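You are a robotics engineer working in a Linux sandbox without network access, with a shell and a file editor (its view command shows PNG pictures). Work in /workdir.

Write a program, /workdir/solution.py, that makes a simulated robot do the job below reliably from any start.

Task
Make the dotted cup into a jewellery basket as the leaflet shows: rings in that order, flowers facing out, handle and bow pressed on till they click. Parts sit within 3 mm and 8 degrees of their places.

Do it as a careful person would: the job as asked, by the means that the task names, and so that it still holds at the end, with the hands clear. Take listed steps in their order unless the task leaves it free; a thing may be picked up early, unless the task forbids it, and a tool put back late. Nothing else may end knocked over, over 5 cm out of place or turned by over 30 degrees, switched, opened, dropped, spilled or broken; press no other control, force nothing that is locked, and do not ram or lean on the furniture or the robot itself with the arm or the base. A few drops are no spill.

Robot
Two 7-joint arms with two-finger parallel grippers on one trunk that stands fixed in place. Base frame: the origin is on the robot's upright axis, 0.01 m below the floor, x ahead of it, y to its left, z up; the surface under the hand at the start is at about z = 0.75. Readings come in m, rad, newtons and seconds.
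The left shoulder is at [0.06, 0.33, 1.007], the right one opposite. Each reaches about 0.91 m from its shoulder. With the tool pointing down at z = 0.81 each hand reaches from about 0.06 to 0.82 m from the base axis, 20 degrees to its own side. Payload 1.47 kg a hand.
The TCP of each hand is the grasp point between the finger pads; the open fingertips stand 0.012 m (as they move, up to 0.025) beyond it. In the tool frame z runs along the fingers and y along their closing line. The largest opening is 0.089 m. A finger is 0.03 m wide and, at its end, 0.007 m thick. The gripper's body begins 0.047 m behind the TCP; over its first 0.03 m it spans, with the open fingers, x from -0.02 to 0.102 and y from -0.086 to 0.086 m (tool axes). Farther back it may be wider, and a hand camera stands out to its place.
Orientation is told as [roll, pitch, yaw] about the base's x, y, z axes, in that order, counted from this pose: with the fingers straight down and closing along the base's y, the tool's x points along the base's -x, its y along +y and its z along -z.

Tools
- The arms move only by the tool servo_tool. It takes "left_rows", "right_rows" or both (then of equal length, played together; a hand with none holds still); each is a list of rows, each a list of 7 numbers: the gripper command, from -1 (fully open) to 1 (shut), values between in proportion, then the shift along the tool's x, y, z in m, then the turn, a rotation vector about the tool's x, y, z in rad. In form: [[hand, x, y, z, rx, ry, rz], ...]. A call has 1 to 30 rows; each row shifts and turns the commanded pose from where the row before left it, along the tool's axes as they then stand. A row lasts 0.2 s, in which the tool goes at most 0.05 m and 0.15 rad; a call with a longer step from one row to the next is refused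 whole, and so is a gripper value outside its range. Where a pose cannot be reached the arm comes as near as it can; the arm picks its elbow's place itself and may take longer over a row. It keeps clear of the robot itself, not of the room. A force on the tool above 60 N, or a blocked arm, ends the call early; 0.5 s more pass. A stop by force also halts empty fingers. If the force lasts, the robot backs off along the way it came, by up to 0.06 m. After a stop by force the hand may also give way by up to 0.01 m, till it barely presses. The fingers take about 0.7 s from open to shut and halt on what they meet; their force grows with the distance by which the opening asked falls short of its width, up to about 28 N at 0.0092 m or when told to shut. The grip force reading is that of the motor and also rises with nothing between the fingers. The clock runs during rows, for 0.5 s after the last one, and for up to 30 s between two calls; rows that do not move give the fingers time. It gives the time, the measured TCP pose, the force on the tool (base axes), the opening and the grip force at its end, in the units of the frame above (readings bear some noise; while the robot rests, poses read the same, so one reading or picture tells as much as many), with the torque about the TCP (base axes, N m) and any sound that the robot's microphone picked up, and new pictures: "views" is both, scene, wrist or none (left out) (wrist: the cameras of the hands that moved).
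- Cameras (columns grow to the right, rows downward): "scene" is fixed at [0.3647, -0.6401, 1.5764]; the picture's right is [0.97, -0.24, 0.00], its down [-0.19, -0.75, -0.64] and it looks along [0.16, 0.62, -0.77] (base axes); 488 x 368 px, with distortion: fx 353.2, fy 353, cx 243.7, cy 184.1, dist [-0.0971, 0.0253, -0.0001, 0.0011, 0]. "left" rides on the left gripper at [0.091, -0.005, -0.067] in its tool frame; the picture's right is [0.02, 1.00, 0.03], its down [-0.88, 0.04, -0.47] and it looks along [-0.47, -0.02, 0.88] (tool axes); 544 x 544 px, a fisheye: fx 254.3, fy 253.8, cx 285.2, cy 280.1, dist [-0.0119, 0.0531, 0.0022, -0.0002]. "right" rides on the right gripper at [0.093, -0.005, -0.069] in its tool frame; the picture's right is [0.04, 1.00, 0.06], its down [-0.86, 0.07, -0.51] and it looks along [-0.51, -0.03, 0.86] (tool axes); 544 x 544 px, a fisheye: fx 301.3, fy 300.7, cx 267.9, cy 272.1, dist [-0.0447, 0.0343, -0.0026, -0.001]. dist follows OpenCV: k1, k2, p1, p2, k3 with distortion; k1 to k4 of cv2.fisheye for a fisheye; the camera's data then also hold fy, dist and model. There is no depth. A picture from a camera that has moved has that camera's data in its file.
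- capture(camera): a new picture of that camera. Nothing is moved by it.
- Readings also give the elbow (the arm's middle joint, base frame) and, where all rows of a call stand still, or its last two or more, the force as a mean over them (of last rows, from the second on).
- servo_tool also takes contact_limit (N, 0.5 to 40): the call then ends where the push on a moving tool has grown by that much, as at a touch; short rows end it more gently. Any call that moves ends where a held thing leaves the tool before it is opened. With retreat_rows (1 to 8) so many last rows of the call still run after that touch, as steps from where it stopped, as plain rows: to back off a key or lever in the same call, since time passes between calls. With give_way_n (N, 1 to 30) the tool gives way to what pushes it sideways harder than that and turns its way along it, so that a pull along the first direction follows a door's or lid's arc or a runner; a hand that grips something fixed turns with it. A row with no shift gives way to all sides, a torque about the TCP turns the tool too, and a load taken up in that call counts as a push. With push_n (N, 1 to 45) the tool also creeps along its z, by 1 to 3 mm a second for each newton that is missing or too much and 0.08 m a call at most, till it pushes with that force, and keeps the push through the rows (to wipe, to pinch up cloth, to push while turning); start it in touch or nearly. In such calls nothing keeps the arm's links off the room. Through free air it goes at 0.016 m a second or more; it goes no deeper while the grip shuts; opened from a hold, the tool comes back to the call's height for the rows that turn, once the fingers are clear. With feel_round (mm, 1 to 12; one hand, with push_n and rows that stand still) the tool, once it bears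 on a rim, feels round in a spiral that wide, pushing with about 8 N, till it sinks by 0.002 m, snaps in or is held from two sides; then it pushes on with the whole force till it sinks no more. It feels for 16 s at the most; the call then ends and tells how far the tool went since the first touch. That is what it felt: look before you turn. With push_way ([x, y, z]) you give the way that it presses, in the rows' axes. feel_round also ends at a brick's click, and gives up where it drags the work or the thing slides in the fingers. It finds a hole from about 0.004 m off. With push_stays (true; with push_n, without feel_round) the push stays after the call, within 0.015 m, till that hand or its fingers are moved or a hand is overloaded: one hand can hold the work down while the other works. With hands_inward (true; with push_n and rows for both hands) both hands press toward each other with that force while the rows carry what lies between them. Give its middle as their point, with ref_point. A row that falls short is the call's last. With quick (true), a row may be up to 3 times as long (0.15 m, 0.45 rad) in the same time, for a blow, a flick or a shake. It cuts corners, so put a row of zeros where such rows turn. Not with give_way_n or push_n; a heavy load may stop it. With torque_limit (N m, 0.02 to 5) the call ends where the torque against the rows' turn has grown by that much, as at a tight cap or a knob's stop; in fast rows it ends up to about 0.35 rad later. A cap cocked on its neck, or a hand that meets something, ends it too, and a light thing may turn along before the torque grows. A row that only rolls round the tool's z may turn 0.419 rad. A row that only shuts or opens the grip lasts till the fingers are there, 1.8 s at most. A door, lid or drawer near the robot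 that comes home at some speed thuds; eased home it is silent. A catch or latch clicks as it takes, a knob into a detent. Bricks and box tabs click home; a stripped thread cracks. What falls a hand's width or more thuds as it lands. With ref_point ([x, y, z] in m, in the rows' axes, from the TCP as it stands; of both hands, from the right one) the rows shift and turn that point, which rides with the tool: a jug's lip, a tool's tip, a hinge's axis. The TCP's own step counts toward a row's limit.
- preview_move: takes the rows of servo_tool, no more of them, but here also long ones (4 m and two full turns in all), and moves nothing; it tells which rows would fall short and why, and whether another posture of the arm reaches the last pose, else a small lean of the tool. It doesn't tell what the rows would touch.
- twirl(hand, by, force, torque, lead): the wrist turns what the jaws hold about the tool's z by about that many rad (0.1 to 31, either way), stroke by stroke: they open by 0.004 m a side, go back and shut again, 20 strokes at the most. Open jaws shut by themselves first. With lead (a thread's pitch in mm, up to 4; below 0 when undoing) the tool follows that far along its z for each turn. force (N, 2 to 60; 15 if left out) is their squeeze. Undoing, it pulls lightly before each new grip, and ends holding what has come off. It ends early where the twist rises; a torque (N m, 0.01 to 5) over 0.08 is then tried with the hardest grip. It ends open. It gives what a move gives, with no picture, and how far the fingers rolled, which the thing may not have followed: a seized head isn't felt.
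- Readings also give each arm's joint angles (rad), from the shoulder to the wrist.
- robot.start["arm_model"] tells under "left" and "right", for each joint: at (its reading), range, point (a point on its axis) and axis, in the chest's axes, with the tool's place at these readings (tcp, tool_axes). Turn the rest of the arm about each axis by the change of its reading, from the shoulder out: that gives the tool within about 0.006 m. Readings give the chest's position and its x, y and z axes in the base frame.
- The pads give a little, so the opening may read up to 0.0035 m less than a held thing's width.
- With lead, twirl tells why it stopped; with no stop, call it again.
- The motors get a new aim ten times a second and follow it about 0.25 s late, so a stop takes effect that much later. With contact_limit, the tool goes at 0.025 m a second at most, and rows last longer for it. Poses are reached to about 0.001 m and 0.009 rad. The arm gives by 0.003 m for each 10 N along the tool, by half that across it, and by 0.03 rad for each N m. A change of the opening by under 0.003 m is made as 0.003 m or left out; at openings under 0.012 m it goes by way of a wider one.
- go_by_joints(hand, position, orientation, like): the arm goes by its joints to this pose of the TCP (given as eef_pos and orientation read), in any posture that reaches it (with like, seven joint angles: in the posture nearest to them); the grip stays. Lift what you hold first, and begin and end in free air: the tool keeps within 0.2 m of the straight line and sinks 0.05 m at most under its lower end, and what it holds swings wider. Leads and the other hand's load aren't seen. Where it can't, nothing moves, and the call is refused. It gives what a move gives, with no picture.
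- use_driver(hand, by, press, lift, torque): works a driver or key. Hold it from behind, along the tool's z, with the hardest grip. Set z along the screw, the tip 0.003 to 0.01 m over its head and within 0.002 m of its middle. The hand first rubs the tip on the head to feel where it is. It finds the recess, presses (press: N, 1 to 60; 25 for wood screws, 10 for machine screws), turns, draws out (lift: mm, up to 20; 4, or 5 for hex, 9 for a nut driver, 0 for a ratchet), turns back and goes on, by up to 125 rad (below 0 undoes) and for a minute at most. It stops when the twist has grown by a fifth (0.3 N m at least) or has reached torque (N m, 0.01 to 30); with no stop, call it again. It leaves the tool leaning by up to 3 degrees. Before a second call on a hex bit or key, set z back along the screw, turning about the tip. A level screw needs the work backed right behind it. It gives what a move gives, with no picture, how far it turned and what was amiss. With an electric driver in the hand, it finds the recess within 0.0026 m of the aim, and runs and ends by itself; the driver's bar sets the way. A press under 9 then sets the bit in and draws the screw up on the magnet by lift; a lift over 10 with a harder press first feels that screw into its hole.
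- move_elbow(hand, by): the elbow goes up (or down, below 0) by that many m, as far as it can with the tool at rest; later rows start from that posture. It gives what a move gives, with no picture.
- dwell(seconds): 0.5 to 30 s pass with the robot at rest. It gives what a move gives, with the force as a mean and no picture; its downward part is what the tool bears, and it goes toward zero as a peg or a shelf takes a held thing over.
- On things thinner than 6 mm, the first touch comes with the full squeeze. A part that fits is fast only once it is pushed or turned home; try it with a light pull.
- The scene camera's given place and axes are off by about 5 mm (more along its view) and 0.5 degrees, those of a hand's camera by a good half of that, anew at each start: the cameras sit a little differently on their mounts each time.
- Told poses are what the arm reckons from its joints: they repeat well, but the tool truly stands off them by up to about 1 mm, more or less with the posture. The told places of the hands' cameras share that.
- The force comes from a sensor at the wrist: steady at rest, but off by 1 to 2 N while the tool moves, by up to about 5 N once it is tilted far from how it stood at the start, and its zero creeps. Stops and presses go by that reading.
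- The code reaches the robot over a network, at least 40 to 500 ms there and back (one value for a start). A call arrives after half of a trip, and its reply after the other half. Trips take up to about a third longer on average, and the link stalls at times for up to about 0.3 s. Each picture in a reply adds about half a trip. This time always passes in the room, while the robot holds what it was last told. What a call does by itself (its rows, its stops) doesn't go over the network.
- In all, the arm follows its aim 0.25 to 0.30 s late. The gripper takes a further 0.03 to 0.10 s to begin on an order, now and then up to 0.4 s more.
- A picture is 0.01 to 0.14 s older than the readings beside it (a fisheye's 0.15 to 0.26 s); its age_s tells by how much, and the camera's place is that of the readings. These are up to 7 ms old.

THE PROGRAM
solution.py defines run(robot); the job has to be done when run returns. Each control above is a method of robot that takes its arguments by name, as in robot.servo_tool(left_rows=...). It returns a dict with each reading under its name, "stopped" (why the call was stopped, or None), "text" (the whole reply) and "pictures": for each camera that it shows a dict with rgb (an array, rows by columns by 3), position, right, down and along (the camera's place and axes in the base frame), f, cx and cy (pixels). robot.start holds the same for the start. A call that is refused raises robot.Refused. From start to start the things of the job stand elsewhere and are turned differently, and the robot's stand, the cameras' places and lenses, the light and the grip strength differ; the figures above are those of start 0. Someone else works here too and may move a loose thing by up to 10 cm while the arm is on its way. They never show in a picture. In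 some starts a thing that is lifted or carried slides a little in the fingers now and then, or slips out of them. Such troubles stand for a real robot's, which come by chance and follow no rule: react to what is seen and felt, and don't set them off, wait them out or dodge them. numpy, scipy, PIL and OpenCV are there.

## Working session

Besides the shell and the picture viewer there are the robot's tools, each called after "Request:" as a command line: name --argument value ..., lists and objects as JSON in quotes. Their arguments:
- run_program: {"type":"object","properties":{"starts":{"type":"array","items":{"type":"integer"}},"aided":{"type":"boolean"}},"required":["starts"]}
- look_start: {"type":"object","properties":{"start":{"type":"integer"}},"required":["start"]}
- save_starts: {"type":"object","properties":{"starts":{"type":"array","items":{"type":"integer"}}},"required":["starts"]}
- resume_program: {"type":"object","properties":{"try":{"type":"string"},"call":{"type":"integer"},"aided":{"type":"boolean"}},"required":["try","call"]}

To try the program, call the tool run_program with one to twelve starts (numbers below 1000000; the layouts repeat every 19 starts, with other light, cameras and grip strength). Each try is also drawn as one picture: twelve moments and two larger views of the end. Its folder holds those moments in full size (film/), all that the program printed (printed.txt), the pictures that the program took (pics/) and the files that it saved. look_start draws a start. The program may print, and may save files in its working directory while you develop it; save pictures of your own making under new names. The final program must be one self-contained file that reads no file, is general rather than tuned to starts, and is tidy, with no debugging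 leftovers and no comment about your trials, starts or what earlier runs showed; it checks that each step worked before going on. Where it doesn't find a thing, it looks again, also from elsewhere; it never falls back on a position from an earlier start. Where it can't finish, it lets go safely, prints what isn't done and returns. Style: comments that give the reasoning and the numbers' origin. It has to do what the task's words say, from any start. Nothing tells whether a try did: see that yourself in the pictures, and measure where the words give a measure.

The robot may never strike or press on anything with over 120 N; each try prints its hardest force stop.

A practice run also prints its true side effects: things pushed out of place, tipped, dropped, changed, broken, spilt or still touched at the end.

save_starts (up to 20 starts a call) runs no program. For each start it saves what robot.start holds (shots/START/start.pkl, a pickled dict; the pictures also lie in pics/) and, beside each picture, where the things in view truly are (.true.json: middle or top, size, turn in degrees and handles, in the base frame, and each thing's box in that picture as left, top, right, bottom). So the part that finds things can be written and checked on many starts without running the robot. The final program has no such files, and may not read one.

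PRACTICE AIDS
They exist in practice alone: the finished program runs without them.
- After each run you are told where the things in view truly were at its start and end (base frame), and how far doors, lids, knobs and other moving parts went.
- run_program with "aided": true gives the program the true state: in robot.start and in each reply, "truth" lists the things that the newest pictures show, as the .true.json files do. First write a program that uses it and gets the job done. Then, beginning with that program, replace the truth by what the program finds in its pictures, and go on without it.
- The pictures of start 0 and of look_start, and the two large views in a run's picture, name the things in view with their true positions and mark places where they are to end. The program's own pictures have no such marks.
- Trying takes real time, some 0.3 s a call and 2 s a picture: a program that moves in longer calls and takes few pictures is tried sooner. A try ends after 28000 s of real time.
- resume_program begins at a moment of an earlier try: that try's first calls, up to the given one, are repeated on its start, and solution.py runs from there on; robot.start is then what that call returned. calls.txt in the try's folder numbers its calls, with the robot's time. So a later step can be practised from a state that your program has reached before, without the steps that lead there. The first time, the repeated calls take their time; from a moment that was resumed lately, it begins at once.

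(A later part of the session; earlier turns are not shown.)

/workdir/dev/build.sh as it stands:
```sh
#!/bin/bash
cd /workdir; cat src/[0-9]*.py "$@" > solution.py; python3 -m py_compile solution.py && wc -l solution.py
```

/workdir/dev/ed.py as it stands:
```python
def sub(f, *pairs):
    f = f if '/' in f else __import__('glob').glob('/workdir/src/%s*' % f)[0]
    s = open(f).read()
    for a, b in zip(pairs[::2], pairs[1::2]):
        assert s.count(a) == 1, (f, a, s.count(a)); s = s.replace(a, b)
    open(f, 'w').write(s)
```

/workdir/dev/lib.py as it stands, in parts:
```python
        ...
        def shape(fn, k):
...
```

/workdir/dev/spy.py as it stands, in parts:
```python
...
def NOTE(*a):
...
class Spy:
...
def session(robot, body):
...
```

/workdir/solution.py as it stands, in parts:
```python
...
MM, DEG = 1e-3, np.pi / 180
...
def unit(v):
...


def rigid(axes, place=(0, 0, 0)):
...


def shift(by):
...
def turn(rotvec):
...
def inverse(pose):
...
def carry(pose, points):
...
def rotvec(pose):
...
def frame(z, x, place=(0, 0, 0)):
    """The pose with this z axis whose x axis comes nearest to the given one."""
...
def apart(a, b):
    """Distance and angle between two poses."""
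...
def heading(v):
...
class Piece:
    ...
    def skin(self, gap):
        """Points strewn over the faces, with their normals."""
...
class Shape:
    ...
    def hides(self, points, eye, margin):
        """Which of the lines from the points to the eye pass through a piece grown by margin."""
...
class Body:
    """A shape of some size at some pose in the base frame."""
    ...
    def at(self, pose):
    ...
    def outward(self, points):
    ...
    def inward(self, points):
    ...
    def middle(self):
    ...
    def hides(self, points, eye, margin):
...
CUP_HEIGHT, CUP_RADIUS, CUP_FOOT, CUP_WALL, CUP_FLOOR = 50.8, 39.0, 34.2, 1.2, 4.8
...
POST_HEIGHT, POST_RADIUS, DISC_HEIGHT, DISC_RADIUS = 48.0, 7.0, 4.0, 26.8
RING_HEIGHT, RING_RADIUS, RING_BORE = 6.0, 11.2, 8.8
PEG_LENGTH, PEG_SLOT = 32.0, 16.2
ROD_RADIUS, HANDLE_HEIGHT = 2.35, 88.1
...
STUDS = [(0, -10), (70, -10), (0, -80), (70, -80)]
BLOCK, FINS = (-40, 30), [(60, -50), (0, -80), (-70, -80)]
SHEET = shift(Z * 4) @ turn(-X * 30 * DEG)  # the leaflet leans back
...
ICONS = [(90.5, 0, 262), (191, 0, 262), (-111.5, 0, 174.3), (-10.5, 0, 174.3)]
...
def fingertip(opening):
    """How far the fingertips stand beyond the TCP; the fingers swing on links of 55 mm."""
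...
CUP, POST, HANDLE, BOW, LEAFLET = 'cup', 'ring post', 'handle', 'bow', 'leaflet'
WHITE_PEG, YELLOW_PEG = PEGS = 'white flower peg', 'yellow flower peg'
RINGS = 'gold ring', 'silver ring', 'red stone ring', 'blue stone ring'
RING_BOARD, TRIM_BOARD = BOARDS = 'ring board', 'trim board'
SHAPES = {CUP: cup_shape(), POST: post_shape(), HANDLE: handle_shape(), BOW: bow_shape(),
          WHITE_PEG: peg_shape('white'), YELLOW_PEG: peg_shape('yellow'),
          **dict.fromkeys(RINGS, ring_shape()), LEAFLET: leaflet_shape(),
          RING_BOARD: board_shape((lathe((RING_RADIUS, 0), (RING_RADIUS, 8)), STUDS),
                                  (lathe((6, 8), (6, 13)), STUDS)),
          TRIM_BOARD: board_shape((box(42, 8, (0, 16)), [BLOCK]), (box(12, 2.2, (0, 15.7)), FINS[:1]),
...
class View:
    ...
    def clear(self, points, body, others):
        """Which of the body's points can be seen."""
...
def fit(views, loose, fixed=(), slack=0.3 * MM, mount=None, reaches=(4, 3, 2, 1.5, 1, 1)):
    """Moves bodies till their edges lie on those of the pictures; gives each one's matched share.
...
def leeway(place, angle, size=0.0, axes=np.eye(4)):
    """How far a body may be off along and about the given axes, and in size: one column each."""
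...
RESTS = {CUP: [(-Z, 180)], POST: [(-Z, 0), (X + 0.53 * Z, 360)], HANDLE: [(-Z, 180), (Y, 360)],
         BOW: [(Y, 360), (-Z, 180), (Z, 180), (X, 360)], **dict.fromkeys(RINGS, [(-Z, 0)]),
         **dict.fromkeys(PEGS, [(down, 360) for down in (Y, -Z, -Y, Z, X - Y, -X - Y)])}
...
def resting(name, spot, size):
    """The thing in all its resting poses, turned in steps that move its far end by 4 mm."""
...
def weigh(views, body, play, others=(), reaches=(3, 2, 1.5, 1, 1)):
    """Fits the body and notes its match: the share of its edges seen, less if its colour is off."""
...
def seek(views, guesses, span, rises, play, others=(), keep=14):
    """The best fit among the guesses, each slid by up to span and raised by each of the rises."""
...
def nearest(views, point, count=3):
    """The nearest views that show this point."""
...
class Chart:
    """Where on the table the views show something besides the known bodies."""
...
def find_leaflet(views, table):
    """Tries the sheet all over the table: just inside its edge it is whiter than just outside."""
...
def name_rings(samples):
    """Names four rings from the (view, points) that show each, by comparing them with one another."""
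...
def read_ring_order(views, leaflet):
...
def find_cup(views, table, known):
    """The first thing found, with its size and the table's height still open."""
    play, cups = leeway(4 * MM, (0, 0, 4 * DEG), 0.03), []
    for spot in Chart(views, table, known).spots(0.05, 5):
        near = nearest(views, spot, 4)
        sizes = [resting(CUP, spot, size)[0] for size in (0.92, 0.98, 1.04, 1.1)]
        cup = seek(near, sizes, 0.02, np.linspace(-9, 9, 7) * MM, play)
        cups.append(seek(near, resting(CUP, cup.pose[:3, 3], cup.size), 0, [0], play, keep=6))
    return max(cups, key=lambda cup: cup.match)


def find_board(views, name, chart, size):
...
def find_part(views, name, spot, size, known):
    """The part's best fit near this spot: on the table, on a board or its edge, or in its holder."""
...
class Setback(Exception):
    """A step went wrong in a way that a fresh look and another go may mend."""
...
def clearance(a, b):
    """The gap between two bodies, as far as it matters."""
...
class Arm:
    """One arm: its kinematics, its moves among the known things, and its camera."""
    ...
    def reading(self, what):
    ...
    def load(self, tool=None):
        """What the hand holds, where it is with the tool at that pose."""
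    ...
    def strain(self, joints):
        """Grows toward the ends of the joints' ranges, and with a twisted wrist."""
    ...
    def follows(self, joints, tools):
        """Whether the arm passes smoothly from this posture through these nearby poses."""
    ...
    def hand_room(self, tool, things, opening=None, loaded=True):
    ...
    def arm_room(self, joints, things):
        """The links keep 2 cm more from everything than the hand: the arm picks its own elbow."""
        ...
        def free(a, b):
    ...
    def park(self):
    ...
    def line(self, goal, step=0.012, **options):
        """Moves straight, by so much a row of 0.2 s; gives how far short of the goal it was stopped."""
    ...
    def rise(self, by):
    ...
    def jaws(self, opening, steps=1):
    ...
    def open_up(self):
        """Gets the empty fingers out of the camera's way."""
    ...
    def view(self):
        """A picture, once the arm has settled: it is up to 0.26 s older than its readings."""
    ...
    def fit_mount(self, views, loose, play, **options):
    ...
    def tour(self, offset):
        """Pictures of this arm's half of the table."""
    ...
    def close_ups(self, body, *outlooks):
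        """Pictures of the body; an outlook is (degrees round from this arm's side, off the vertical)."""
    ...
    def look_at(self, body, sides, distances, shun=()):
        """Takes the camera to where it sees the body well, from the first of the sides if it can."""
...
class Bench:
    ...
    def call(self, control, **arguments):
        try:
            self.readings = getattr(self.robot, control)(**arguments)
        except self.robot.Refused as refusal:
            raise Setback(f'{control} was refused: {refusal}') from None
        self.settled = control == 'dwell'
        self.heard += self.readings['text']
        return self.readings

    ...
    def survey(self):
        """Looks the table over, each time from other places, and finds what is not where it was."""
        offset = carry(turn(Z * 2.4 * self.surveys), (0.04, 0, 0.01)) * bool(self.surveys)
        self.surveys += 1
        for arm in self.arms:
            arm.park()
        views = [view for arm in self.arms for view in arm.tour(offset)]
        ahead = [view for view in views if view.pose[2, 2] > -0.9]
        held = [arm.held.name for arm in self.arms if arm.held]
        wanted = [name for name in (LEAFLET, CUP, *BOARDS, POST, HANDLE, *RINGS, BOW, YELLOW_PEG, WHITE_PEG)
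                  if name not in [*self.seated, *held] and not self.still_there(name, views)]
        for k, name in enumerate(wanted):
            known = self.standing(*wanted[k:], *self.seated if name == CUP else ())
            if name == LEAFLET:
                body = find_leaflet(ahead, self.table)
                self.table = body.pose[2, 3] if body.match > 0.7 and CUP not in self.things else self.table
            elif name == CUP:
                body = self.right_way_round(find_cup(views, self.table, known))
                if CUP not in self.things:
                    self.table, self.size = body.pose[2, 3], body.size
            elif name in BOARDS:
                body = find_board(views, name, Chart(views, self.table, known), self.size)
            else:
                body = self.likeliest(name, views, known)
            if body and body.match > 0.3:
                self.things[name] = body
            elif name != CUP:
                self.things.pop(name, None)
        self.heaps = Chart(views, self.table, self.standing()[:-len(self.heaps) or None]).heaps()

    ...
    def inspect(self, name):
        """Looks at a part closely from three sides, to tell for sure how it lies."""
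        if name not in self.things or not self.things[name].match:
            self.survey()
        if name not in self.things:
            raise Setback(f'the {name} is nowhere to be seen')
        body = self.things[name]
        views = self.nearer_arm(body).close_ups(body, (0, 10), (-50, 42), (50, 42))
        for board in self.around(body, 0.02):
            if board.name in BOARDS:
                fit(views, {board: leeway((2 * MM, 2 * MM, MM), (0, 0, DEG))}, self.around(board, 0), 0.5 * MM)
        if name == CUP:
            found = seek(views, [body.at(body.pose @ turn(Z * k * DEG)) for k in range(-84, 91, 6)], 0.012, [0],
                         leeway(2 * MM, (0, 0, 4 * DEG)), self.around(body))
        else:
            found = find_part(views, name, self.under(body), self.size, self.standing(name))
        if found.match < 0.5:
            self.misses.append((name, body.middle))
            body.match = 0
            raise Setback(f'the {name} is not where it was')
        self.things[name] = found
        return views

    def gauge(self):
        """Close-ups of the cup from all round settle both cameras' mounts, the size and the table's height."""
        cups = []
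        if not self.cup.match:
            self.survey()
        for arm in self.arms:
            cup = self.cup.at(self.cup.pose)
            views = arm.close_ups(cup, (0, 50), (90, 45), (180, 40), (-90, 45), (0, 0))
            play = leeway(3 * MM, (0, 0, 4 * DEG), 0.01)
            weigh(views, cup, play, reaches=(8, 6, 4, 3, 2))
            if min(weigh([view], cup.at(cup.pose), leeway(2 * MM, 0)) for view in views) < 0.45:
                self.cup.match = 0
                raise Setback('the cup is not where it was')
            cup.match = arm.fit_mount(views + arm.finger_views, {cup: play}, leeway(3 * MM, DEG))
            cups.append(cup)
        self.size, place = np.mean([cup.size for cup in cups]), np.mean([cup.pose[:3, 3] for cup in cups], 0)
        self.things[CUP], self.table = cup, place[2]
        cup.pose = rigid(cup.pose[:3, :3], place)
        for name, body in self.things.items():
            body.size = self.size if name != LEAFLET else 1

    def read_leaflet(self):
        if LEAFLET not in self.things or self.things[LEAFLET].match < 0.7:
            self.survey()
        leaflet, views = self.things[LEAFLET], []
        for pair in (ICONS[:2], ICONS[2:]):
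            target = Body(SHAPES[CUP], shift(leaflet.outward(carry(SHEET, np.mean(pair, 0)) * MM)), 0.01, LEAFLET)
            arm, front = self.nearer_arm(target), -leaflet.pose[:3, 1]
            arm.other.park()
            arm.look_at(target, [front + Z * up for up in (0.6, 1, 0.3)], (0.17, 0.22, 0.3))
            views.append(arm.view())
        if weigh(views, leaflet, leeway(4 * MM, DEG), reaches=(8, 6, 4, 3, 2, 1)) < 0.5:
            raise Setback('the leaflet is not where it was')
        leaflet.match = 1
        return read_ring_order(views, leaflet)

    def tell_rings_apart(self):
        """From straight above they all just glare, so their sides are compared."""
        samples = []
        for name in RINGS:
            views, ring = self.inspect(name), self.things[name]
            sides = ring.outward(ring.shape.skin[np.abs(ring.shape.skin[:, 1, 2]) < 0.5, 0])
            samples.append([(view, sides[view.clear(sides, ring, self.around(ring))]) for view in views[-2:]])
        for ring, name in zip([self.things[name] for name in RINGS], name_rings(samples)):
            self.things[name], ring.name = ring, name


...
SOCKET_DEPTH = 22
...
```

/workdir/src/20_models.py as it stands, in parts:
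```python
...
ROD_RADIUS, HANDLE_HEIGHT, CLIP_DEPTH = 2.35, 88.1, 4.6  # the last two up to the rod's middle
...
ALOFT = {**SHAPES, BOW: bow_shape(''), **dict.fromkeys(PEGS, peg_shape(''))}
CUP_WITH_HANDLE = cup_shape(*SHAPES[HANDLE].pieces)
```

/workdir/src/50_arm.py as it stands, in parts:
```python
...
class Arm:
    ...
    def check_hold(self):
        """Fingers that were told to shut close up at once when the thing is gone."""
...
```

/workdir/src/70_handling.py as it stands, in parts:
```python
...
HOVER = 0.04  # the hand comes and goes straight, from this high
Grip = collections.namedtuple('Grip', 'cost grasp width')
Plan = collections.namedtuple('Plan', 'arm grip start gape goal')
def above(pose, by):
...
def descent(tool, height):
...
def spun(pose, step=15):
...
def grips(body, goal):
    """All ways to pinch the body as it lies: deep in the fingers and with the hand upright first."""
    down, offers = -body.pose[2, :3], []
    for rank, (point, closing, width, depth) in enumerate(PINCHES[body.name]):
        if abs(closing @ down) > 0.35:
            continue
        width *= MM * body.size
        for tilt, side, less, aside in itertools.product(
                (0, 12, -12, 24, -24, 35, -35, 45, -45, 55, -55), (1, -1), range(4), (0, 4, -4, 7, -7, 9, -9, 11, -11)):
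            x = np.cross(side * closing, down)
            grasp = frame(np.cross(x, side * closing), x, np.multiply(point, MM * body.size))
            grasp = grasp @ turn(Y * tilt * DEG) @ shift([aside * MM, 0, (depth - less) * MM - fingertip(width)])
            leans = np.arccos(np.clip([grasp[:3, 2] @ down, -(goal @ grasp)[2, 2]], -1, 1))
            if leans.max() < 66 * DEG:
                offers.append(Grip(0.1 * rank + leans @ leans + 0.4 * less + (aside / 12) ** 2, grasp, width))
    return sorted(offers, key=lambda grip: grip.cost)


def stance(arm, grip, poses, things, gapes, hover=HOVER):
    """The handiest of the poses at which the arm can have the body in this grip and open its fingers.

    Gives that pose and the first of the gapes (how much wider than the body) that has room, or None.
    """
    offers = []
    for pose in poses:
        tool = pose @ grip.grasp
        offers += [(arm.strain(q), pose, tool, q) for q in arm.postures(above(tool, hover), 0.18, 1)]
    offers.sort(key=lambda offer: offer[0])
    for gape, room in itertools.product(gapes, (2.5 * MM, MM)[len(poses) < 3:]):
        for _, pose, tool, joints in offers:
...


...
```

```bash
cd /workdir && cp -r src tmp/src_v1 && cat > src/60_bench.py <<'E'


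# ---------------------------------------------------------------- what stands where

def seat(name, rings_below=0):
    """A part's place in the cup's frame, at size 1, as the leaflet shows it."""
    if name in PEGS:
        # Halfway between the sockets. The flower's weight leans a peg 8 degrees outward.
        side = turn(Z * np.pi * (name == WHITE_PEG))
        return side @ shift(np.array([0, 36, 35.2]) * MM) @ turn(-X * 8 * DEG)
    levels = {POST: CUP_FLOOR, HANDLE: CUP_HEIGHT - SOCKET_DEPTH,
              BOW: CUP_HEIGHT - SOCKET_DEPTH + HANDLE_HEIGHT - CLIP_DEPTH}
    return shift(Z * levels.get(name, CUP_FLOOR + DISC_HEIGHT + RING_HEIGHT * rings_below) * MM)


class Bench:
    """The robot, and what it knows of the things before it. A thing with match 0 is lost."""

    def __init__(self, robot):
        self.robot, self.readings, self.settled, self.clicked = robot, robot.start, True, False
        self.table, self.size = 0.75, 1.0  # till the cup has been measured
        self.things, self.heaps = {}, []   # what stands on the table
        self.seated = {}                   # what is in the basket, with its pose in the cup's frame
        self.misses, self.surveys = [], 0  # where a close look did not find what a survey had
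        self.arms = self.left, self.right = Arm(self, 'left'), Arm(self, 'right')

    def call(self, control, **arguments):
        try:
            reply = getattr(self.robot, control)(**arguments)
        except self.robot.Refused as refusal:
            raise Setback(f'{control} was refused: {refusal}') from None
        self.clicked |= any(sound in str(reply.get('heard')) for sound in ('snap', 'click'))
        if control != 'capture':
            self.readings, self.settled = reply, control == 'dwell'
            for arm in self.arms:
                arm.check_hold()
        return reply

    def settle(self):
        if not self.settled:
            self.call('dwell', seconds=0.5)

    @property
    def cup(self):
        return self.things[CUP]

    def place_of(self, name):
        """The part as it should sit in the basket."""
        rings = [ring for ring in self.seated if ring in RINGS] + [name]
        pose = seat(name, rings.index(name))
        pose[:3, 3] *= self.size
        if name in RINGS:
            pose[:2, 3] = self.seated[POST][:2, 3]
        return self.in_basket(name, pose)

    def in_basket(self, name, pose):
        return Body(ALOFT[name], self.cup.pose @ pose, self.size, name)

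    def note_seated(self, part):
        self.things.pop(part.name, None)
        self.seated[part.name] = inverse(self.cup.pose) @ part.pose
        if part.name == HANDLE:
            self.cup.shape = CUP_WITH_HANDLE  # one rigid thing from here on

    def standing(self, *but):
        """Everything but these and what the hands hold."""
        parts = [self.in_basket(name, pose) for name, pose in self.seated.items()
                 if CUP in self.things and name != HANDLE]
        return [body for body in [*self.things.values(), *parts] if body.name not in but] + self.heaps

    def around(self, body, within=0.06):
        others = self.standing() + self.left.load() + self.right.load()
        return [other for other in others if other.name != body.name
                and other.distance(body.middle[None])[0] < body.radius + within]

    def nearer_arm(self, body):
        return min(self.arms, key=lambda arm: np.linalg.norm(body.middle - arm.shoulder) + bool(arm.held))

    def under(self, body):
        return np.r_[body.middle[:2], self.table]

    def from_cup(self, body):
        return np.linalg.norm(self.under(body) - self.under(self.cup))

    # -- finding things

    def survey(self):
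        """Looks the table over, each time from other places, and finds what is not where it was."""
        offset = carry(turn(Z * 2.4 * self.surveys), (0.04, 0, 0.01)) * bool(self.surveys)
        self.surveys += 1
        for arm in self.arms:
            arm.park()
        views = [view for arm in self.arms if not arm.held for view in arm.tour(offset)]
        in_use = [*self.seated] + [arm.held.name for arm in self.arms if arm.held]
        # The most telling shapes come first: what they explain can't be taken for a later one.
        names = LEAFLET, CUP, *BOARDS, POST, HANDLE, *RINGS, BOW, YELLOW_PEG, WHITE_PEG
        wanted = [name for name in names if name not in in_use and not self.still_there(name, views)]
        for k, name in enumerate(wanted):
            self.locate(name, views, self.standing(*wanted[k:]))
        self.heaps = []
        self.heaps = Chart(views, self.table, self.standing()).heaps()

    def still_there(self, name, views):
        body = self.things.get(name)
        if body is None or not body.match:
            return False
        if name == LEAFLET:
            return body.match > 0.7
        return any(arm.held for arm in self.arms) or weigh(
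            nearest(views, body.middle), body.at(body.pose), leeway(MM, DEG), self.around(body)) > 0.45

    def locate(self, name, views, known):
        """Notes the likeliest place of the thing in these views."""
        if name == LEAFLET:
            body = find_leaflet([view for view in views if view.pose[2, 2] > -0.9], self.table)
            if body.match > 0.7 and CUP not in self.things:
                self.table = body.pose[2, 3]
        elif name == CUP:
            body = find_cup(views, self.table, [other for other in known if other.name not in self.seated])
        elif name in BOARDS:
            body = find_board(views, name, Chart(views, self.table, known), self.size)
        else:
            body = self.likeliest(name, views, known)
        NOTE('locate', name, body and body.match, body and body.middle)
        if body and body.match > 0.3:
            self.note_cup(body) if name == CUP else self.things.update({name: body})

    def note_cup(self, cup):
        """The cup looks the same after half a turn: its y keeps to its side, at first the far one."""
        old = self.things.get(CUP)
        if cup.pose[:3, 1] @ (old.pose[:3, 1] if old else X) < 0:
            cup.pose = cup.pose @ turn(Z * np.pi)
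        if old:
            cup.shape, cup.size = old.shape, self.size
        else:
            self.table, self.size = cup.pose[2, 3], cup.size
        self.things[CUP] = cup

    def likeliest(self, name, views, known):
        chart = Chart(views, self.table, known)
        spots, heaps = chart.spots(SHAPES[name].radius, 12 if name == POST else 6), chart.heaps()
        board, holders = (RING_BOARD, STUDS) if name in RINGS else (TRIM_BOARD, [BLOCK] * (name == HANDLE))
        if board in self.things:
            spots = [self.things[board].outward(np.r_[at, 0] * MM) for at in holders] + spots

        def credit(body):
            """Folds of cloth, a place tried in vain and another part's place all speak against it."""
            doubts = [heap.distance(body.middle[None])[0] < 0.01 for heap in heaps]
            doubts += [what == name and np.linalg.norm(where - body.middle) < 0.015
                       for what, where in self.misses]
            doubts += [4 * (np.linalg.norm(other.middle - body.middle) < 0.012)
                       for other in known if other.name not in BOARDS]
            return body.match - 0.25 * sum(doubts)

        found = []
        for spot in spots:
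            found.append(find_part(views, name, spot, self.size, known))
            if credit(found[-1]) > 0.7:
                break
        return max((body for body in found if credit(body) > 0.1), key=credit, default=None)

    def search(self, name, near):
        """Looks for a lost thing: if near, only around where it was, from twice a close-up's distance."""
        if near and name in self.things:
            old = self.things[name]
            spot = Body(old.shape, shift(self.under(old)), 0.01, name)
            views = self.nearer_arm(spot).close_ups(spot, (0, 0), (-70, 30), (70, 30), distances=(0.3, 0.34))
            self.locate(name, views, self.standing(name))
            self.things[name].match *= self.things[name].match > 0.5
        else:
            self.survey()

    def inspect(self, name):
        """Finds the thing and tells for sure how it lies, by close-ups from three sides."""
        searches = iter((True, False, False))
        while True:
            body = self.things.get(name)
            if body and body.match:
                views = self.nearer_arm(body).close_ups(body, (0, 10), (-50, 42), (50, 42))
                found = self.make_out(body, views)
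                NOTE('inspect', name, found.match, found.middle)
                if found.match > (0.45 if name == CUP else 0.5):
                    self.things[name] = found
                    return views
                self.misses.append((name, body.middle))
                body.match = 0
            near = next(searches, None)
            if near is None:
                raise Setback(f'the {name} is nowhere to be seen')
            self.search(name, near)

    def make_out(self, body, views):
        for board in self.around(body, 0.02):
            if board.name in BOARDS:
                play = leeway((2 * MM, 2 * MM, MM), (0, 0, DEG))
                fit(views, {board: play}, self.around(board, 0), 0.5 * MM)
        if body.name == CUP:
            turns = [body.at(body.pose @ turn(Z * angle * DEG)) for angle in range(-84, 91, 6)]
            return seek(views, turns, 0.012, [0], leeway(2 * MM, (0, 0, 4 * DEG)), self.around(body))
        return find_part(views, body.name, self.under(body), self.size, self.standing(body.name))

    def gauge(self):
        """Close-ups of the cup from all round settle the cameras' mounts, the size and the table's height."""
        cups = []
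        for arm in self.arms:
            cup = self.cup.at(self.cup.pose)
            views = arm.close_ups(cup, (0, 50), (90, 45), (180, 40), (-90, 45), (0, 0))
            play = leeway(3 * MM, (0, 0, 4 * DEG), 0.01)
            weigh(views, cup, play, reaches=(8, 6, 4, 3, 2))
            if min(weigh([view], cup.at(cup.pose), leeway(2 * MM, 0)) for view in views) < 0.45:
                raise Setback('the cup is not where it was')
            cup.match = arm.fit_mount(views + arm.finger_views, {cup: play}, leeway(3 * MM, DEG))
            cups.append(cup)
        self.size = np.mean([cup.size for cup in cups])
        cup.pose = rigid(cup.pose[:3, :3], np.mean([cup.pose[:3, 3] for cup in cups], 0))
        self.things[CUP], self.table = cup, cup.pose[2, 3]
        for name, body in self.things.items():
            body.size = self.size if name != LEAFLET else 1

    def read_leaflet(self):
        """The order of the rings, from a close-up of each pair of their steps."""
        if LEAFLET not in self.things or self.things[LEAFLET].match < 0.7:
            self.survey()
        if LEAFLET not in self.things:
            raise Setback('the leaflet is nowhere to be seen')
        leaflet, views = self.things[LEAFLET], []
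        for pair in (ICONS[:2], ICONS[2:]):
            spot = Body(SHAPES[CUP], shift(leaflet.outward(carry(SHEET, np.mean(pair, 0)) * MM)), 0.01)
            arm, front = self.nearer_arm(spot), -leaflet.pose[:3, 1]
            arm.other.park()
            arm.look_at(spot, [front + Z * up for up in (0.6, 1, 0.3)], (0.17, 0.22, 0.3))
            views.append(arm.view())
        if weigh(views, leaflet, leeway(4 * MM, DEG), reaches=(8, 6, 4, 3, 2, 1)) < 0.5:
            raise Setback('the leaflet is not where it was')
        leaflet.match = 1
        return read_ring_order(views, leaflet)

    def tell_rings_apart(self):
        """From straight above they all just glare, so their sides are compared."""
        samples = []
        for name in RINGS:
            views, ring = self.inspect(name), self.things[name]
            sides = ring.outward(ring.shape.skin[np.abs(ring.shape.skin[:, 1, 2]) < 0.5, 0])
            samples.append([(view, sides[view.clear(sides, ring, self.around(ring))]) for view in views[-2:]])
        for ring, name in zip([self.things[name] for name in RINGS], name_rings(samples)):
            self.things[name], ring.name = ring, name

    def review(self, views):
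        """Finds anew how the cup stands, and how the post and the pegs sit, for they can slide."""
        cup = self.cup
        turns = [cup.at(cup.pose @ turn(Z * angle * DEG)) for angle in range(-12, 13, 4)]
        play = leeway((1.5 * MM, 1.5 * MM, 0.5 * MM), (0, 0, 2 * DEG))
        found = seek(views, turns, 8 * MM, [0], play, self.around(cup), keep=3)
        NOTE('review cup', found.match, (found.pose - cup.pose)[:3, 3] / MM, heading(found.pose[:3, 0]) / DEG)
        if found.match < 0.35:
            cup.match = 0
            raise Setback('the cup is not where it was')
        self.things[CUP] = found
        for name in {POST, *PEGS} & {*self.seated}:
            part = self.place_of(name)
            if name == POST:
                guesses, span, play = [part], 7 * MM, leeway(MM, (DEG, DEG, 0))
            else:
                guesses = [self.in_basket(name, turn(Z * angle * DEG) @ inverse(found.pose) @ part.pose)
                           for angle in range(-40, 41, 2)]
                span, play = MM, leeway(0.7 * MM, 2 * DEG)
            part = seek(views, guesses, span, [0], play, self.around(part), keep=4)
            NOTE('review', name, part.match, (inverse(found.pose) @ part.pose)[:3, 3] / MM / self.size, rotvec(inverse(self.place_of(name).pose) @ part.pose) / DEG)
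            if part.match > 0.45:
                self.note_seated(part)
E
python3 - <<'E'
exec(open('dev/ed.py').read())
s=open('src/70_handling.py').read()
a=s.index('def stance(')
s=s[:a]+'''def stance(arm, grip, poses, things, gapes, hover=HOVER, rooms=(2.5 * MM, MM)):
    """The handiest of the poses at which the arm can have the body in this grip and open its fingers.

    Gives that pose and the first of the gapes (how much wider than the body) that has room, or None.
    """
    offers = []
    for pose in poses:
        tool = pose @ grip.grasp
        postures = arm.postures(above(tool, hover), 0.18 if min(rooms) > 0 else 0.12, 1)
        if postures:
            shut = arm.hand_room(tool, things, grip.width, False)
            offers += [(arm.strain(joints), pose, descent(tool, hover), joints, shut) for joints in postures]
    offers.sort(key=lambda offer: offer[0])
    for gape, room in itertools.product(gapes, rooms[-1:] if len(poses) < 3 else rooms):
        for _, pose, way, joints, shut in offers:
            if (shut > room
                    and all(arm.hand_room(stop, things, grip.width + gape, False) > room for stop in way[::-1])
                    and arm.arm_room(joints, things) > 5 * min(rooms) and arm.follows(joints, way)):
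                return pose, gape
    return None


def is_round(body):
    return RESTS[body.name][0][1] == 0 and body.pose[2, 2] > 0.9


def plan(bench, body, goals, hover=HOVER):
    """An arm and a grip with which the body gets from where it lies to one of the goals, or None."""
    starts, things = spun(body.pose) if is_round(body) else [body.pose], bench.standing(body.name)
    arms = [arm for arm in bench.arms if np.linalg.norm((body.middle - arm.shoulder)[:2]) < 0.9]
    offers = [(grip.cost + 3 * np.linalg.norm(body.middle - arm.shoulder), grip, arm)
              for grip in grips(body, goals[0]) for arm in arms]
    for _, grip, arm in sorted(offers, key=lambda offer: offer[0]):
        hand = arm.hand(body.pose @ grip.grasp, grip.width + 3 * MM)
        if hand.bottom > body.bottom - 8 * MM * is_round(body) and clearance(hand, body) > 0.7 * MM:
            start = stance(arm, grip, starts, things, (10 * MM, 6 * MM, 3.5 * MM))
            end = start and stance(arm, grip, goals, things, (4 * MM,), hover)
            if end:
                return Plan(arm, grip, *start, end[0])
    return None


def take_hold(body, way):
    """The hand looks twice more on its way down: someone may have moved the body."""
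    arm, grip, bench = way.arm, way.grip, way.arm.bench
    body.pose = way.start
    arm.go(above(body.pose @ grip.grasp, HOVER), descent(body.pose @ grip.grasp, HOVER))
    arm.jaws(grip.width + way.gape)
    for height, step in ((0.014, 4 * MM), (0, MM)):
        play = leeway((1.5 * MM, 1.5 * MM, 0.3 * MM), (0, 0, DEG))
        seen = weigh([arm.view()], body, play, bench.around(body), (6, 4, 3, 2, 1, 1))
        NOTE('take', body.name, seen, (body.pose - way.start)[:3, 3] / MM)
        if seen < 0.3:
            body.match = min(body.match, 0.3)
            raise Setback(f'the {body.name} is not where it was')
        tool = body.pose @ grip.grasp
        arm.line(above(tool, arm.aim[2, 3] - tool[2, 3]))
        if arm.line(above(tool, height), step, contact_limit=3) > 1.5 * MM:
            raise Setback(f'the fingers met something on the way to the {body.name}')
    arm.jaws(0)
    if abs(arm.opening - grip.width) > 3 * MM:
        arm.jaws(max(grip.width, arm.opening) + way.gape)
        raise Setback(f'the fingers did not close on the {body.name} as they should')
    bench.things.pop(body.name, None)
    arm.held = Body(ALOFT[body.name], body.pose, body.size, body.name)
    arm.grasp, arm.width = inverse(body.pose) @ arm.tool, arm.opening


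def take(body, way):
    arm = way.arm
    take_hold(body, way)
    arm.line(above(arm.aim, 0.016), 4 * MM)  # slowly off its stud or out of its block
    if body.name != CUP:
        arm.rise(HOVER - 0.016)
    sight_load(arm, [arm.view()])


def sight_load(arm, views):
    """Finds how the body sits between the fingers now; it may have slid or turned on the pads."""
    body, = arm.load()
    pivot, others = arm.tool @ shift(Z * (fingertip(arm.opening) - 5 * MM)), arm.bench.around(body)
    play = leeway((2 * MM, 0.5 * MM, 2 * MM), (2 * DEG, 5 * DEG, 2 * DEG), axes=pivot)
    guesses = [body.at(pivot @ turn(Y * angle) @ inverse(pivot) @ body.pose)
               for angle in np.arange(-0.6, 0.6, 1.5 * MM / body.radius)]
    slid = seek(views, guesses, 7 * MM, np.linspace(-7, 7, 11) * MM, play, others, keep=4)
    old = body.at(body.pose)
    body = slid if slid.match > weigh(views, body, play, others) + 0.04 else body
    NOTE('load', body.name, body.match, body is slid, (body.middle - old.middle) @ arm.tool[:3, :3] / MM, rotvec(body.pose @ inverse(old.pose)) @ arm.tool[:3, :3] / DEG)
    arm.grasp = inverse(body.pose) @ arm.tool
    return body


def bring(arm, pose, hover):
    """Carries the body to above this pose, high enough to clear the basket even if that is moved."""
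    bench = arm.bench
    top = max([body.outward(body.shape.corners)[:, 2].max() for body in bench.standing()
               if body.name in (CUP, *bench.seated)], default=bench.table)
    lift = top + 0.012 - arm.load()[0].bottom
    if lift > 2 * MM and arm.follows(arm.joints, descent(arm.tool, lift)[::-1]):
        arm.rise(lift)
    arm.go(above(pose @ arm.grasp, hover), descent(pose @ arm.grasp, hover))


def glide(arm, pose):
    """Carries the body straight and slowly to above this pose at its present height, if that is free."""
    tool, things = pose @ arm.grasp, arm.bench.standing()
    goal = above(tool, arm.aim[2, 3] - tool[2, 3])
    spin, by = rotvec(inverse(arm.aim) @ goal), (goal - arm.aim)[:3, 3]
    stops = [shift(by * share) @ arm.aim @ turn(spin * share) for share in np.linspace(0, 1, 40)]
    arm.other.park()
    return (arm.follows(arm.joints, stops) and all(arm.hand_room(stop, things) > 5 * MM for stop in stops)
            and not arm.line(goal))


def let_go(arm):
    """Opens the fingers as far as there is room and draws the hand straight up."""
    body, = arm.load()
    things, arm.held = arm.bench.standing(body.name), None
    gapes = [gape for gape in (10 * MM, 7 * MM) if all(
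        arm.hand_room(stop, things, arm.opening + gape) > 2 * MM for stop in descent(arm.tool, HOVER))]
    arm.jaws(arm.opening + max(gapes, default=4 * MM))
    arm.line(above(arm.aim, 0.016), 4 * MM)
    arm.rise(HOVER)
    return body


def set_down(arm, pose):
    """Puts the body on the table, by touch. The cup goes low and slowly: a fall would tip it over."""
    if not (arm.held.name == CUP and glide(arm, pose)):
        bring(arm, pose, HOVER)
    sight_load(arm, [arm.view()])
    tool = pose @ arm.grasp
    arm.line(above(tool, max(arm.aim[2, 3] - tool[2, 3], 0.01)))
    if arm.line(above(tool, 5 * MM), 4 * MM, contact_limit=3) < 5 * MM:
        arm.line(above(tool, -4 * MM), 0.7 * MM, contact_limit=2)
    body = let_go(arm)
    body.shape, body.match, arm.bench.things[body.name] = SHAPES[body.name], 1, body
'''
open('src/70_handling.py','w').write(s)
sub('70','''        for tilt, side, less, aside in itertools.product(
                (0, 12, -12, 24, -24, 35, -35, 45, -45, 55, -55), (1, -1), range(4), (0, 4, -4, 7, -7, 9, -9, 11, -11)):
            x = np.cross(side * closing, down)
            grasp = frame(np.cross(x, side * closing), x, np.multiply(point, MM * body.size))
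            grasp = grasp @ turn(Y * tilt * DEG) @ shift([aside * MM, 0, (depth - less) * MM - fingertip(width)])
            leans = np.arccos(np.clip([grasp[:3, 2] @ down, -(goal @ grasp)[2, 2]], -1, 1))
            if leans.max() < 66 * DEG:
                offers.append(Grip(0.1 * rank + leans @ leans + 0.4 * less + (aside / 12) ** 2, grasp, width))
''','''        tilts, sides = (0, 12, -12, 24, -24, 35, -35, 45, -45, 55, -55), (1, -1)[is_round(body):]
        for tilt, side in itertools.product(tilts, sides):
            x = np.cross(side * closing, down)
            pinch = frame(np.cross(x, side * closing), x, np.multiply(point, MM * body.size))
            pinch = pinch @ turn(Y * tilt * DEG)
            leans = np.arccos(np.clip([pinch[:3, 2] @ down, -(goal @ pinch)[2, 2]], -1, 1))
            if leans.max() < 66 * DEG:
                offers += [Grip(0.1 * rank + leans @ leans + 0.4 * less + (aside / 12) ** 2,
                                pinch @ shift([aside * MM, 0, (depth - less) * MM - fingertip(width)]), width)
                           for less in range(4) for aside in (0, 4, -4, 7, -7, 9, -9, 11, -11)]
''')
sub('40','return max(cups, key=lambda cup: cup.match)','return max(cups, key=lambda cup: cup.match, default=None)')
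E
cat > src/80_job.py <<'E'


# ---------------------------------------------------------------- the job

WORK_SPOT = np.array([0.38, 0.0])  # both hands reach it from all sides


def free_spot(bench, name, wish, room):
    """The place on the bare table near the wished one that has about this much room around it."""
    spots = np.mgrid[0.3:0.5:0.01, -0.4:0.4:0.02, :1].reshape(3, -1).T + Z * bench.table
    gaps = np.min([body.distance(spots + Z * 2 * MM) + (0.04 if body.name in BOARDS else 0)
                   for body in bench.standing(name)], 0)
    return spots[np.argmin(np.linalg.norm(spots[:, :2] - wish, axis=1) + 3 * np.maximum(room - gaps, 0))]


def fetch_cup(bench):
    """Stands the cup before the robot, its sockets to the left and right, and measures it there."""
    bench.inspect(CUP)
    spot = shift(free_spot(bench, CUP, WORK_SPOT, 0.13))
    if apart(bench.cup.pose, spot)[0] > 0.03:
        ways = (plan(bench, bench.cup, [spot @ turn(Z * (yaw - 90) * DEG)]) for yaw in (0, 20, -20, 45, -45))
        way = next(filter(None, ways), None)
        if not way:
            raise Setback('no hand can bring the cup nearer')
        take(bench.cup, way)
        set_down(way.arm, way.goal)
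        bench.cup.pose = frame(Z, bench.cup.pose[:3, 0], bench.under(bench.cup))
    bench.gauge()


def entry(bench, name):
    """From the part's place to where it is just clear of the basket and starts its way in."""
    if name == POST:
        way = (0, 7, CUP_HEIGHT)  # off the middle, for its disc is as wide as the gap between the sockets
    elif name in RINGS:
        way = Z * (CUP_FLOOR + POST_HEIGHT + 4 - bench.cup.inward(release(bench, name)[:3, 3])[2] / MM)
    elif name in PEGS:
        return release(bench, name)[:3, 2] * (PEG_SLOT + 3) * MM * bench.size
    else:
        way = Z * (SOCKET_DEPTH + 3 if name == HANDLE else CLIP_DEPTH + ROD_RADIUS + 4)
    return bench.cup.pose[:3, :3] @ way * MM * bench.size


def release(bench, name):
    """The pose at which the fingers let the part go."""
    pose = bench.place_of(name).pose
    if name in RINGS:  # the fingers don't fit any deeper into the cup, so the first two drop a little
        return above(pose, max(bench.cup.outward(Z * 19 * MM)[2] - pose[2, 3], 1.5 * MM))
    if name in PEGS:   # in line with the wall, and just short of bearing on the rim, which would jolt the cup
        top = shift(Z * PEG_SLOT * MM * bench.size)
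        return above(pose @ top @ turn(X * 2 * DEG) @ inverse(top), 0.5 * MM)
    return pose


def goals_of(bench, name):
    return spun(release(bench, name), 360 if name in PEGS else 180 if name in (HANDLE, BOW) else 15)


def lay_ready(bench, body, goals, hover):
    """Puts a part that lies awkwardly down again, nearer and turned so that it can be taken right."""
    spot = free_spot(bench, body.name, (0.4, 0.2 * bench.nearer_arm(body).side), 0.12)
    lies = [RESTS[body.name][body.name == HANDLE][0], -body.pose[2, :3] * (body.name != HANDLE)]
    offers = []
    for staged in resting(body.name, spot, body.size)[::3]:
        if any(-staged.pose[2, :3] @ down > 0.95 for down in lies):
            onward = plan(bench, staged, goals, hover)
            way = onward and plan(bench, body, spun(staged.pose, 15 if is_round(staged) else 360))
            if way:
                offers.append((2 * onward.grip.cost + way.grip.cost, way))
    if not offers:
        raise Setback(f'no hand can take the {body.name} as it lies')
    way = min(offers, key=lambda offer: offer[0])[1]
    take(body, way)
    set_down(way.arm, way.goal)


def pick_up(bench, name, hover):
    """Takes the part in a grip with which it can be put in its place; gives the arm."""
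    for _ in range(3):
        bench.inspect(name)
        way = plan(bench, bench.things[name], goals_of(bench, name), hover)
        if way:
            take(bench.things[name], way)
            return way.arm
        lay_ready(bench, bench.things[name], goals_of(bench, name), hover)
    raise Setback(f'no hand can put the {name} in its place')


def watch(arm, pose, way_in):
    """Takes the other camera to where it sees the part's lower end, from across this camera's view."""
    tool, other = shift(way_in) @ pose @ arm.grasp, arm.other
    part, = arm.load(tool)
    points = part.outward(part.shape.cloud[part.shape.cloud[:, 2] < 8 * MM][::4])
    spot, hand = Body(part.shape, part.pose, 0.01), arm.hand(tool)
    own, back = (heading(place - spot.middle) for place in ((tool @ arm.bracket)[:3, 3], other.shoulder))

    def merit(side):
        seen = 1 - hand.hides(points, spot.middle + 0.17 * side, 3 * MM).mean()
        return seen * (0.6 + abs(np.sin(heading(side) - own))) + 0.4 * np.cos(heading(side) - back)

    lean = 48 if part.name in RINGS else 62  # the post's top shows only from steeply above
    sides = [carry(turn(Z * (back + angle * DEG)) @ turn(Y * lean * DEG), Z) for angle in range(-100, 101, 20)]
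    other.open_up()
    if not other.look_at(spot, sorted(sides, key=merit, reverse=True), (0.15, 0.18, 0.22),
                         [arm.hand(stop) for stop in descent(pose @ arm.grasp, way_in[2] + HOVER)[::2]]):
        raise Setback(f'the {other.name} hand gets no view of the {part.name}')


def align(arm, spin):
    """Holds the part at the start of its way in, as both hands' cameras see it and the basket."""
    bench, name = arm.bench, arm.held.name
    for _ in range(4):
        views = [arm.view(), arm.other.view()]
        bench.review(views)
        part = sight_load(arm, views)
        # Fitted together, part and basket share each picture's error, which then drops out.
        loose = {part: leeway(MM, 2 * DEG), bench.cup: leeway((MM, MM, 0.5 * MM), (0, 0, DEG))}
        post = [bench.in_basket(POST, bench.seated[POST])] if name in RINGS else []
        fit(views, {**loose, **dict.fromkeys(post, leeway(MM, 0))}, bench.standing(CUP, POST), 0.5 * MM,
            reaches=(2, 1, 1))
        for body in post:
            bench.note_seated(body)
        arm.grasp = inverse(part.pose) @ arm.tool
        goal = shift(entry(bench, name)) @ release(bench, name) @ spin
        if is_round(part):
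            goal = frame(goal[:3, 2], part.pose[:3, 0], goal[:3, 3])
        distance, angle = apart(arm.load(arm.aim)[0].pose, goal)
        NOTE('align', name, (goal - arm.load(arm.aim)[0].pose)[:3, 3] / MM, angle / DEG)
        if arm.line(goal @ arm.grasp, 3 * MM, contact_limit=3) > 2 * MM:
            raise Setback(f'the {name} met something above the basket')
        if distance < 0.8 * MM and angle < 2 * DEG:
            break


def press(arm, most):
    """Pushes down step by step till it clicks, the force is at its most or the part slides; then eases off."""
    bench, start = arm.bench, arm.tool[2, 3]
    bench.settle()
    rest = arm.reading('force')[2]
    while not bench.clicked and arm.reading('force')[2] - rest < most and start - arm.tool[2, 3] < 5 * MM:
        if arm.line(above(arm.aim, -MM), 0.6 * MM):  # arm and fingers give by about 0.7 mm a newton
            break
    NOTE('press', bench.clicked, arm.reading('force')[2] - rest, (start - arm.tool[2, 3]) / MM)
    arm.line(above(arm.aim, arm.tool[2, 3] - arm.aim[2, 3]), MM)


def push_handle_home(arm):
    """Presses on the handle's top with the shut fingertips, whose groove keeps them on the rod."""
    handle = arm.bench.place_of(HANDLE)
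    top = handle.outward(Z * (HANDLE_HEIGHT + ROD_RADIUS) * MM) + Z * fingertip(0)
    tool = min((frame(-Z, side * handle.pose[:3, 0], top) for side in (1, -1)),
               key=lambda pose: apart(pose, arm.tool)[1])
    arm.jaws(0)
    arm.go(above(tool, 0.015), descent(tool, 0.015))
    arm.line(above(tool, -2 * MM), MM, contact_limit=3)
    press(arm, 48)
    arm.rise(HOVER)


def insert(arm):
    """Runs the part down its way in, presses it home if it clicks, and lets it go."""
    bench, name, start = arm.bench, arm.held.name, arm.aim
    way_in = entry(bench, name)
    beyond = 3 * MM if name in (POST, HANDLE, BOW) else 0  # these go on till they bear
    goal = shift(-way_in - unit(way_in) * beyond) @ start
    bench.clicked = False
    short = arm.line(goal, MM, contact_limit=2.5) - beyond
    NOTE('insert', name, short / MM, bench.clicked)
    if short < 4 * MM and name in (HANDLE, BOW):
        press(arm, 11 if name == HANDLE else 45)  # beyond 11 N the thin rod may jerk through the pads
    if short >= 4 * MM or name == BOW and not bench.clicked:
        arm.line(start, 2 * MM)
        raise Setback(f'the {name} did not go home')
    let_go(arm)
    bench.note_seated(bench.place_of(name))


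def sits(bench, name, views):
    """Whether the views show the part within 2.5 mm of its place; a peg, anywhere along the rim."""
    bench.review(views)
    place = bench.in_basket(name, bench.seated[name])
    others = [body for body in bench.around(place) if body.name != CUP]
    others.append(Body(SHAPES[CUP], bench.cup.pose, bench.size, CUP))
    part = seek(views, [place], 2 * MM, [0], leeway(MM, 2 * DEG), others)
    NOTE('sits', name, part.match, (part.middle - place.middle) / MM)
    if name in RINGS:
        bench.note_seated(part)
    return part.match > 0.45 and np.linalg.norm(part.middle - place.middle) < (3.5 if name in RINGS else 2.5) * MM


def basket_views(bench):
    arm = min(bench.arms, key=lambda arm: np.linalg.norm(arm.tool[:3, 3] - bench.cup.middle))
    return arm.close_ups(bench.cup, (0, 10), (-60, 35), (60, 35))


def confirm(bench, name, views=None):
    """Checks that the part is in its place, if in doubt by close-ups. If it isn't, it counts as lost."""
    if views and sits(bench, name, views) or sits(bench, name, basket_views(bench)):
        return True
    place = bench.place_of(name)
    del bench.seated[name]
    bench.things[name] = Body(SHAPES[name], place.pose, bench.size, name)
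    bench.cup.shape = CUP_WITH_HANDLE if HANDLE in bench.seated else SHAPES[CUP]
    return False


def install(bench, name):
    """One go at putting a part in its place, from whatever state the last go has left."""
    if not bench.cup.match:
        bench.inspect(CUP)
    part = bench.things.get(name)
    if part and not part.match and bench.from_cup(part) < 0.05 and name != BOW:
        bench.note_seated(bench.place_of(name))  # dropped over the basket, it may have fallen right
        bench.clicked = False
    if name not in bench.seated or not confirm(bench, name):
        hover = entry(bench, name)[2] + 0.015
        arm = next((arm for arm in bench.arms if arm.held), None) or pick_up(bench, name, hover)
        end = stance(arm, Grip(0, arm.grasp, arm.width), goals_of(bench, name), bench.standing(),
                     (4 * MM,), hover, (2.5 * MM, MM, -0.5 * MM))
        if not end:
            set_down(arm, arm.held.pose)
            raise Setback(f'the {name} sits wrongly in the fingers')
        spin = inverse(release(bench, name)) @ end[0]
        bring(arm, end[0], hover)
        watch(arm, end[0], entry(bench, name))
        align(arm, spin)
        insert(arm)
        arm.open_up()
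        if not confirm(bench, name, [arm.view(), arm.other.view()]):
            raise Setback(f'the {name} did not stay in its place')
    if name == HANDLE and not bench.clicked:
        push_handle_home(min(bench.arms, key=lambda arm: np.linalg.norm(arm.tool[:3, 3] - bench.cup.middle)))
        if not bench.clicked:
            raise Setback('the handle did not click')


def strays(bench, limit):
    """The loose parts that sit more than the limit beside their places, each with its place."""
    found = []
    for name in (POST, *PEGS):
        if name in bench.seated and not (name == POST and HANDLE in bench.seated):
            part, goal = bench.in_basket(name, bench.seated[name]), bench.place_of(name)
            off = goal.inward(part.middle) - goal.shape.middle
            if (np.hypot(*off[:2]) - 0.6 * MM if name == POST else abs(off[0])) > limit:
                found.append((part, goal))
    return found


def true_up(bench):
    """Sets the post and the pegs right again if they have slid: lifts them a little and moves them."""
    limit = (2 if HANDLE in bench.seated else 1.2) * MM
    for _ in range(4):
        if strays(bench, limit):
            bench.review(basket_views(bench))
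        if not strays(bench, limit):
            return
        part, goal = strays(bench, limit)[0]
        way = plan(bench, part, spun(part.pose) if is_round(part) else [part.pose])
        if not way:
            raise Setback(f'no hand can set the {part.name} right')
        move = shift(goal.middle - part.middle) if is_round(part) else goal.pose @ inverse(part.pose)
        take_hold(part, way)
        tool = move @ way.arm.aim
        way.arm.line(above(tool, way.arm.aim[2, 3] - tool[2, 3] + 0.7 * MM), 0.7 * MM)
        let_go(way.arm)
    raise Setback(f'the {part.name} does not stay in its place')


def draw_back(bench, empty):
    """After a setback the hands go up and aside; if empty, what they hold goes back where it was."""
    bench.settle()
    for arm in sorted(bench.arms, key=lambda arm: bool(arm.held)):
        if arm.held and arm.held.name in bench.seated:
            let_go(arm)
        if arm.hand_room(arm.tool, [body for body in bench.standing() if body.match or body.name not in bench.things]) < 0.015:
            arm.line(above(arm.aim, 0.05), 4 * MM, contact_limit=10)
        if arm.held and (empty or arm.held.name == CUP):
            set_down(arm, arm.held.pose)
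        if not arm.held or not bench.cup.match:
            arm.park()


def persist(bench, step, *arguments):
    """Gives a step five goes. A part in the hand is kept for one more go before it is taken anew."""
    for go in range(5):
        try:
            if go:
                draw_back(bench, empty=go % 2 == 0)
            return step(bench, *arguments)
        except Setback as setback:
            print(f'Setback: {setback}.')
            NOTE('SETBACK', setback)
            last = setback
    raise last


def make_basket(bench):
    persist(bench, Bench.survey)
    order = persist(bench, Bench.read_leaflet)
    persist(bench, fetch_cup)
    persist(bench, Bench.tell_rings_apart)
    for name in (POST, *order, *PEGS, HANDLE, BOW):
        TAG(name)
        persist(bench, install, name)
        persist(bench, true_up)
E
cat >> dev/spy.py <<'E'
def TAG(t): Spy.me.tag = t
E
cat > dev/full.py <<'E'
def run(robot):
    def body(b):
        try: make_basket(b)
        finally: draw_back(b, True)
    session(robot, body)
E
dev/build.sh dev/spy.py dev/full.py; python3 -m pyflakes solution.py 2>/dev/null | head
```

```text
1956 solution.py
```

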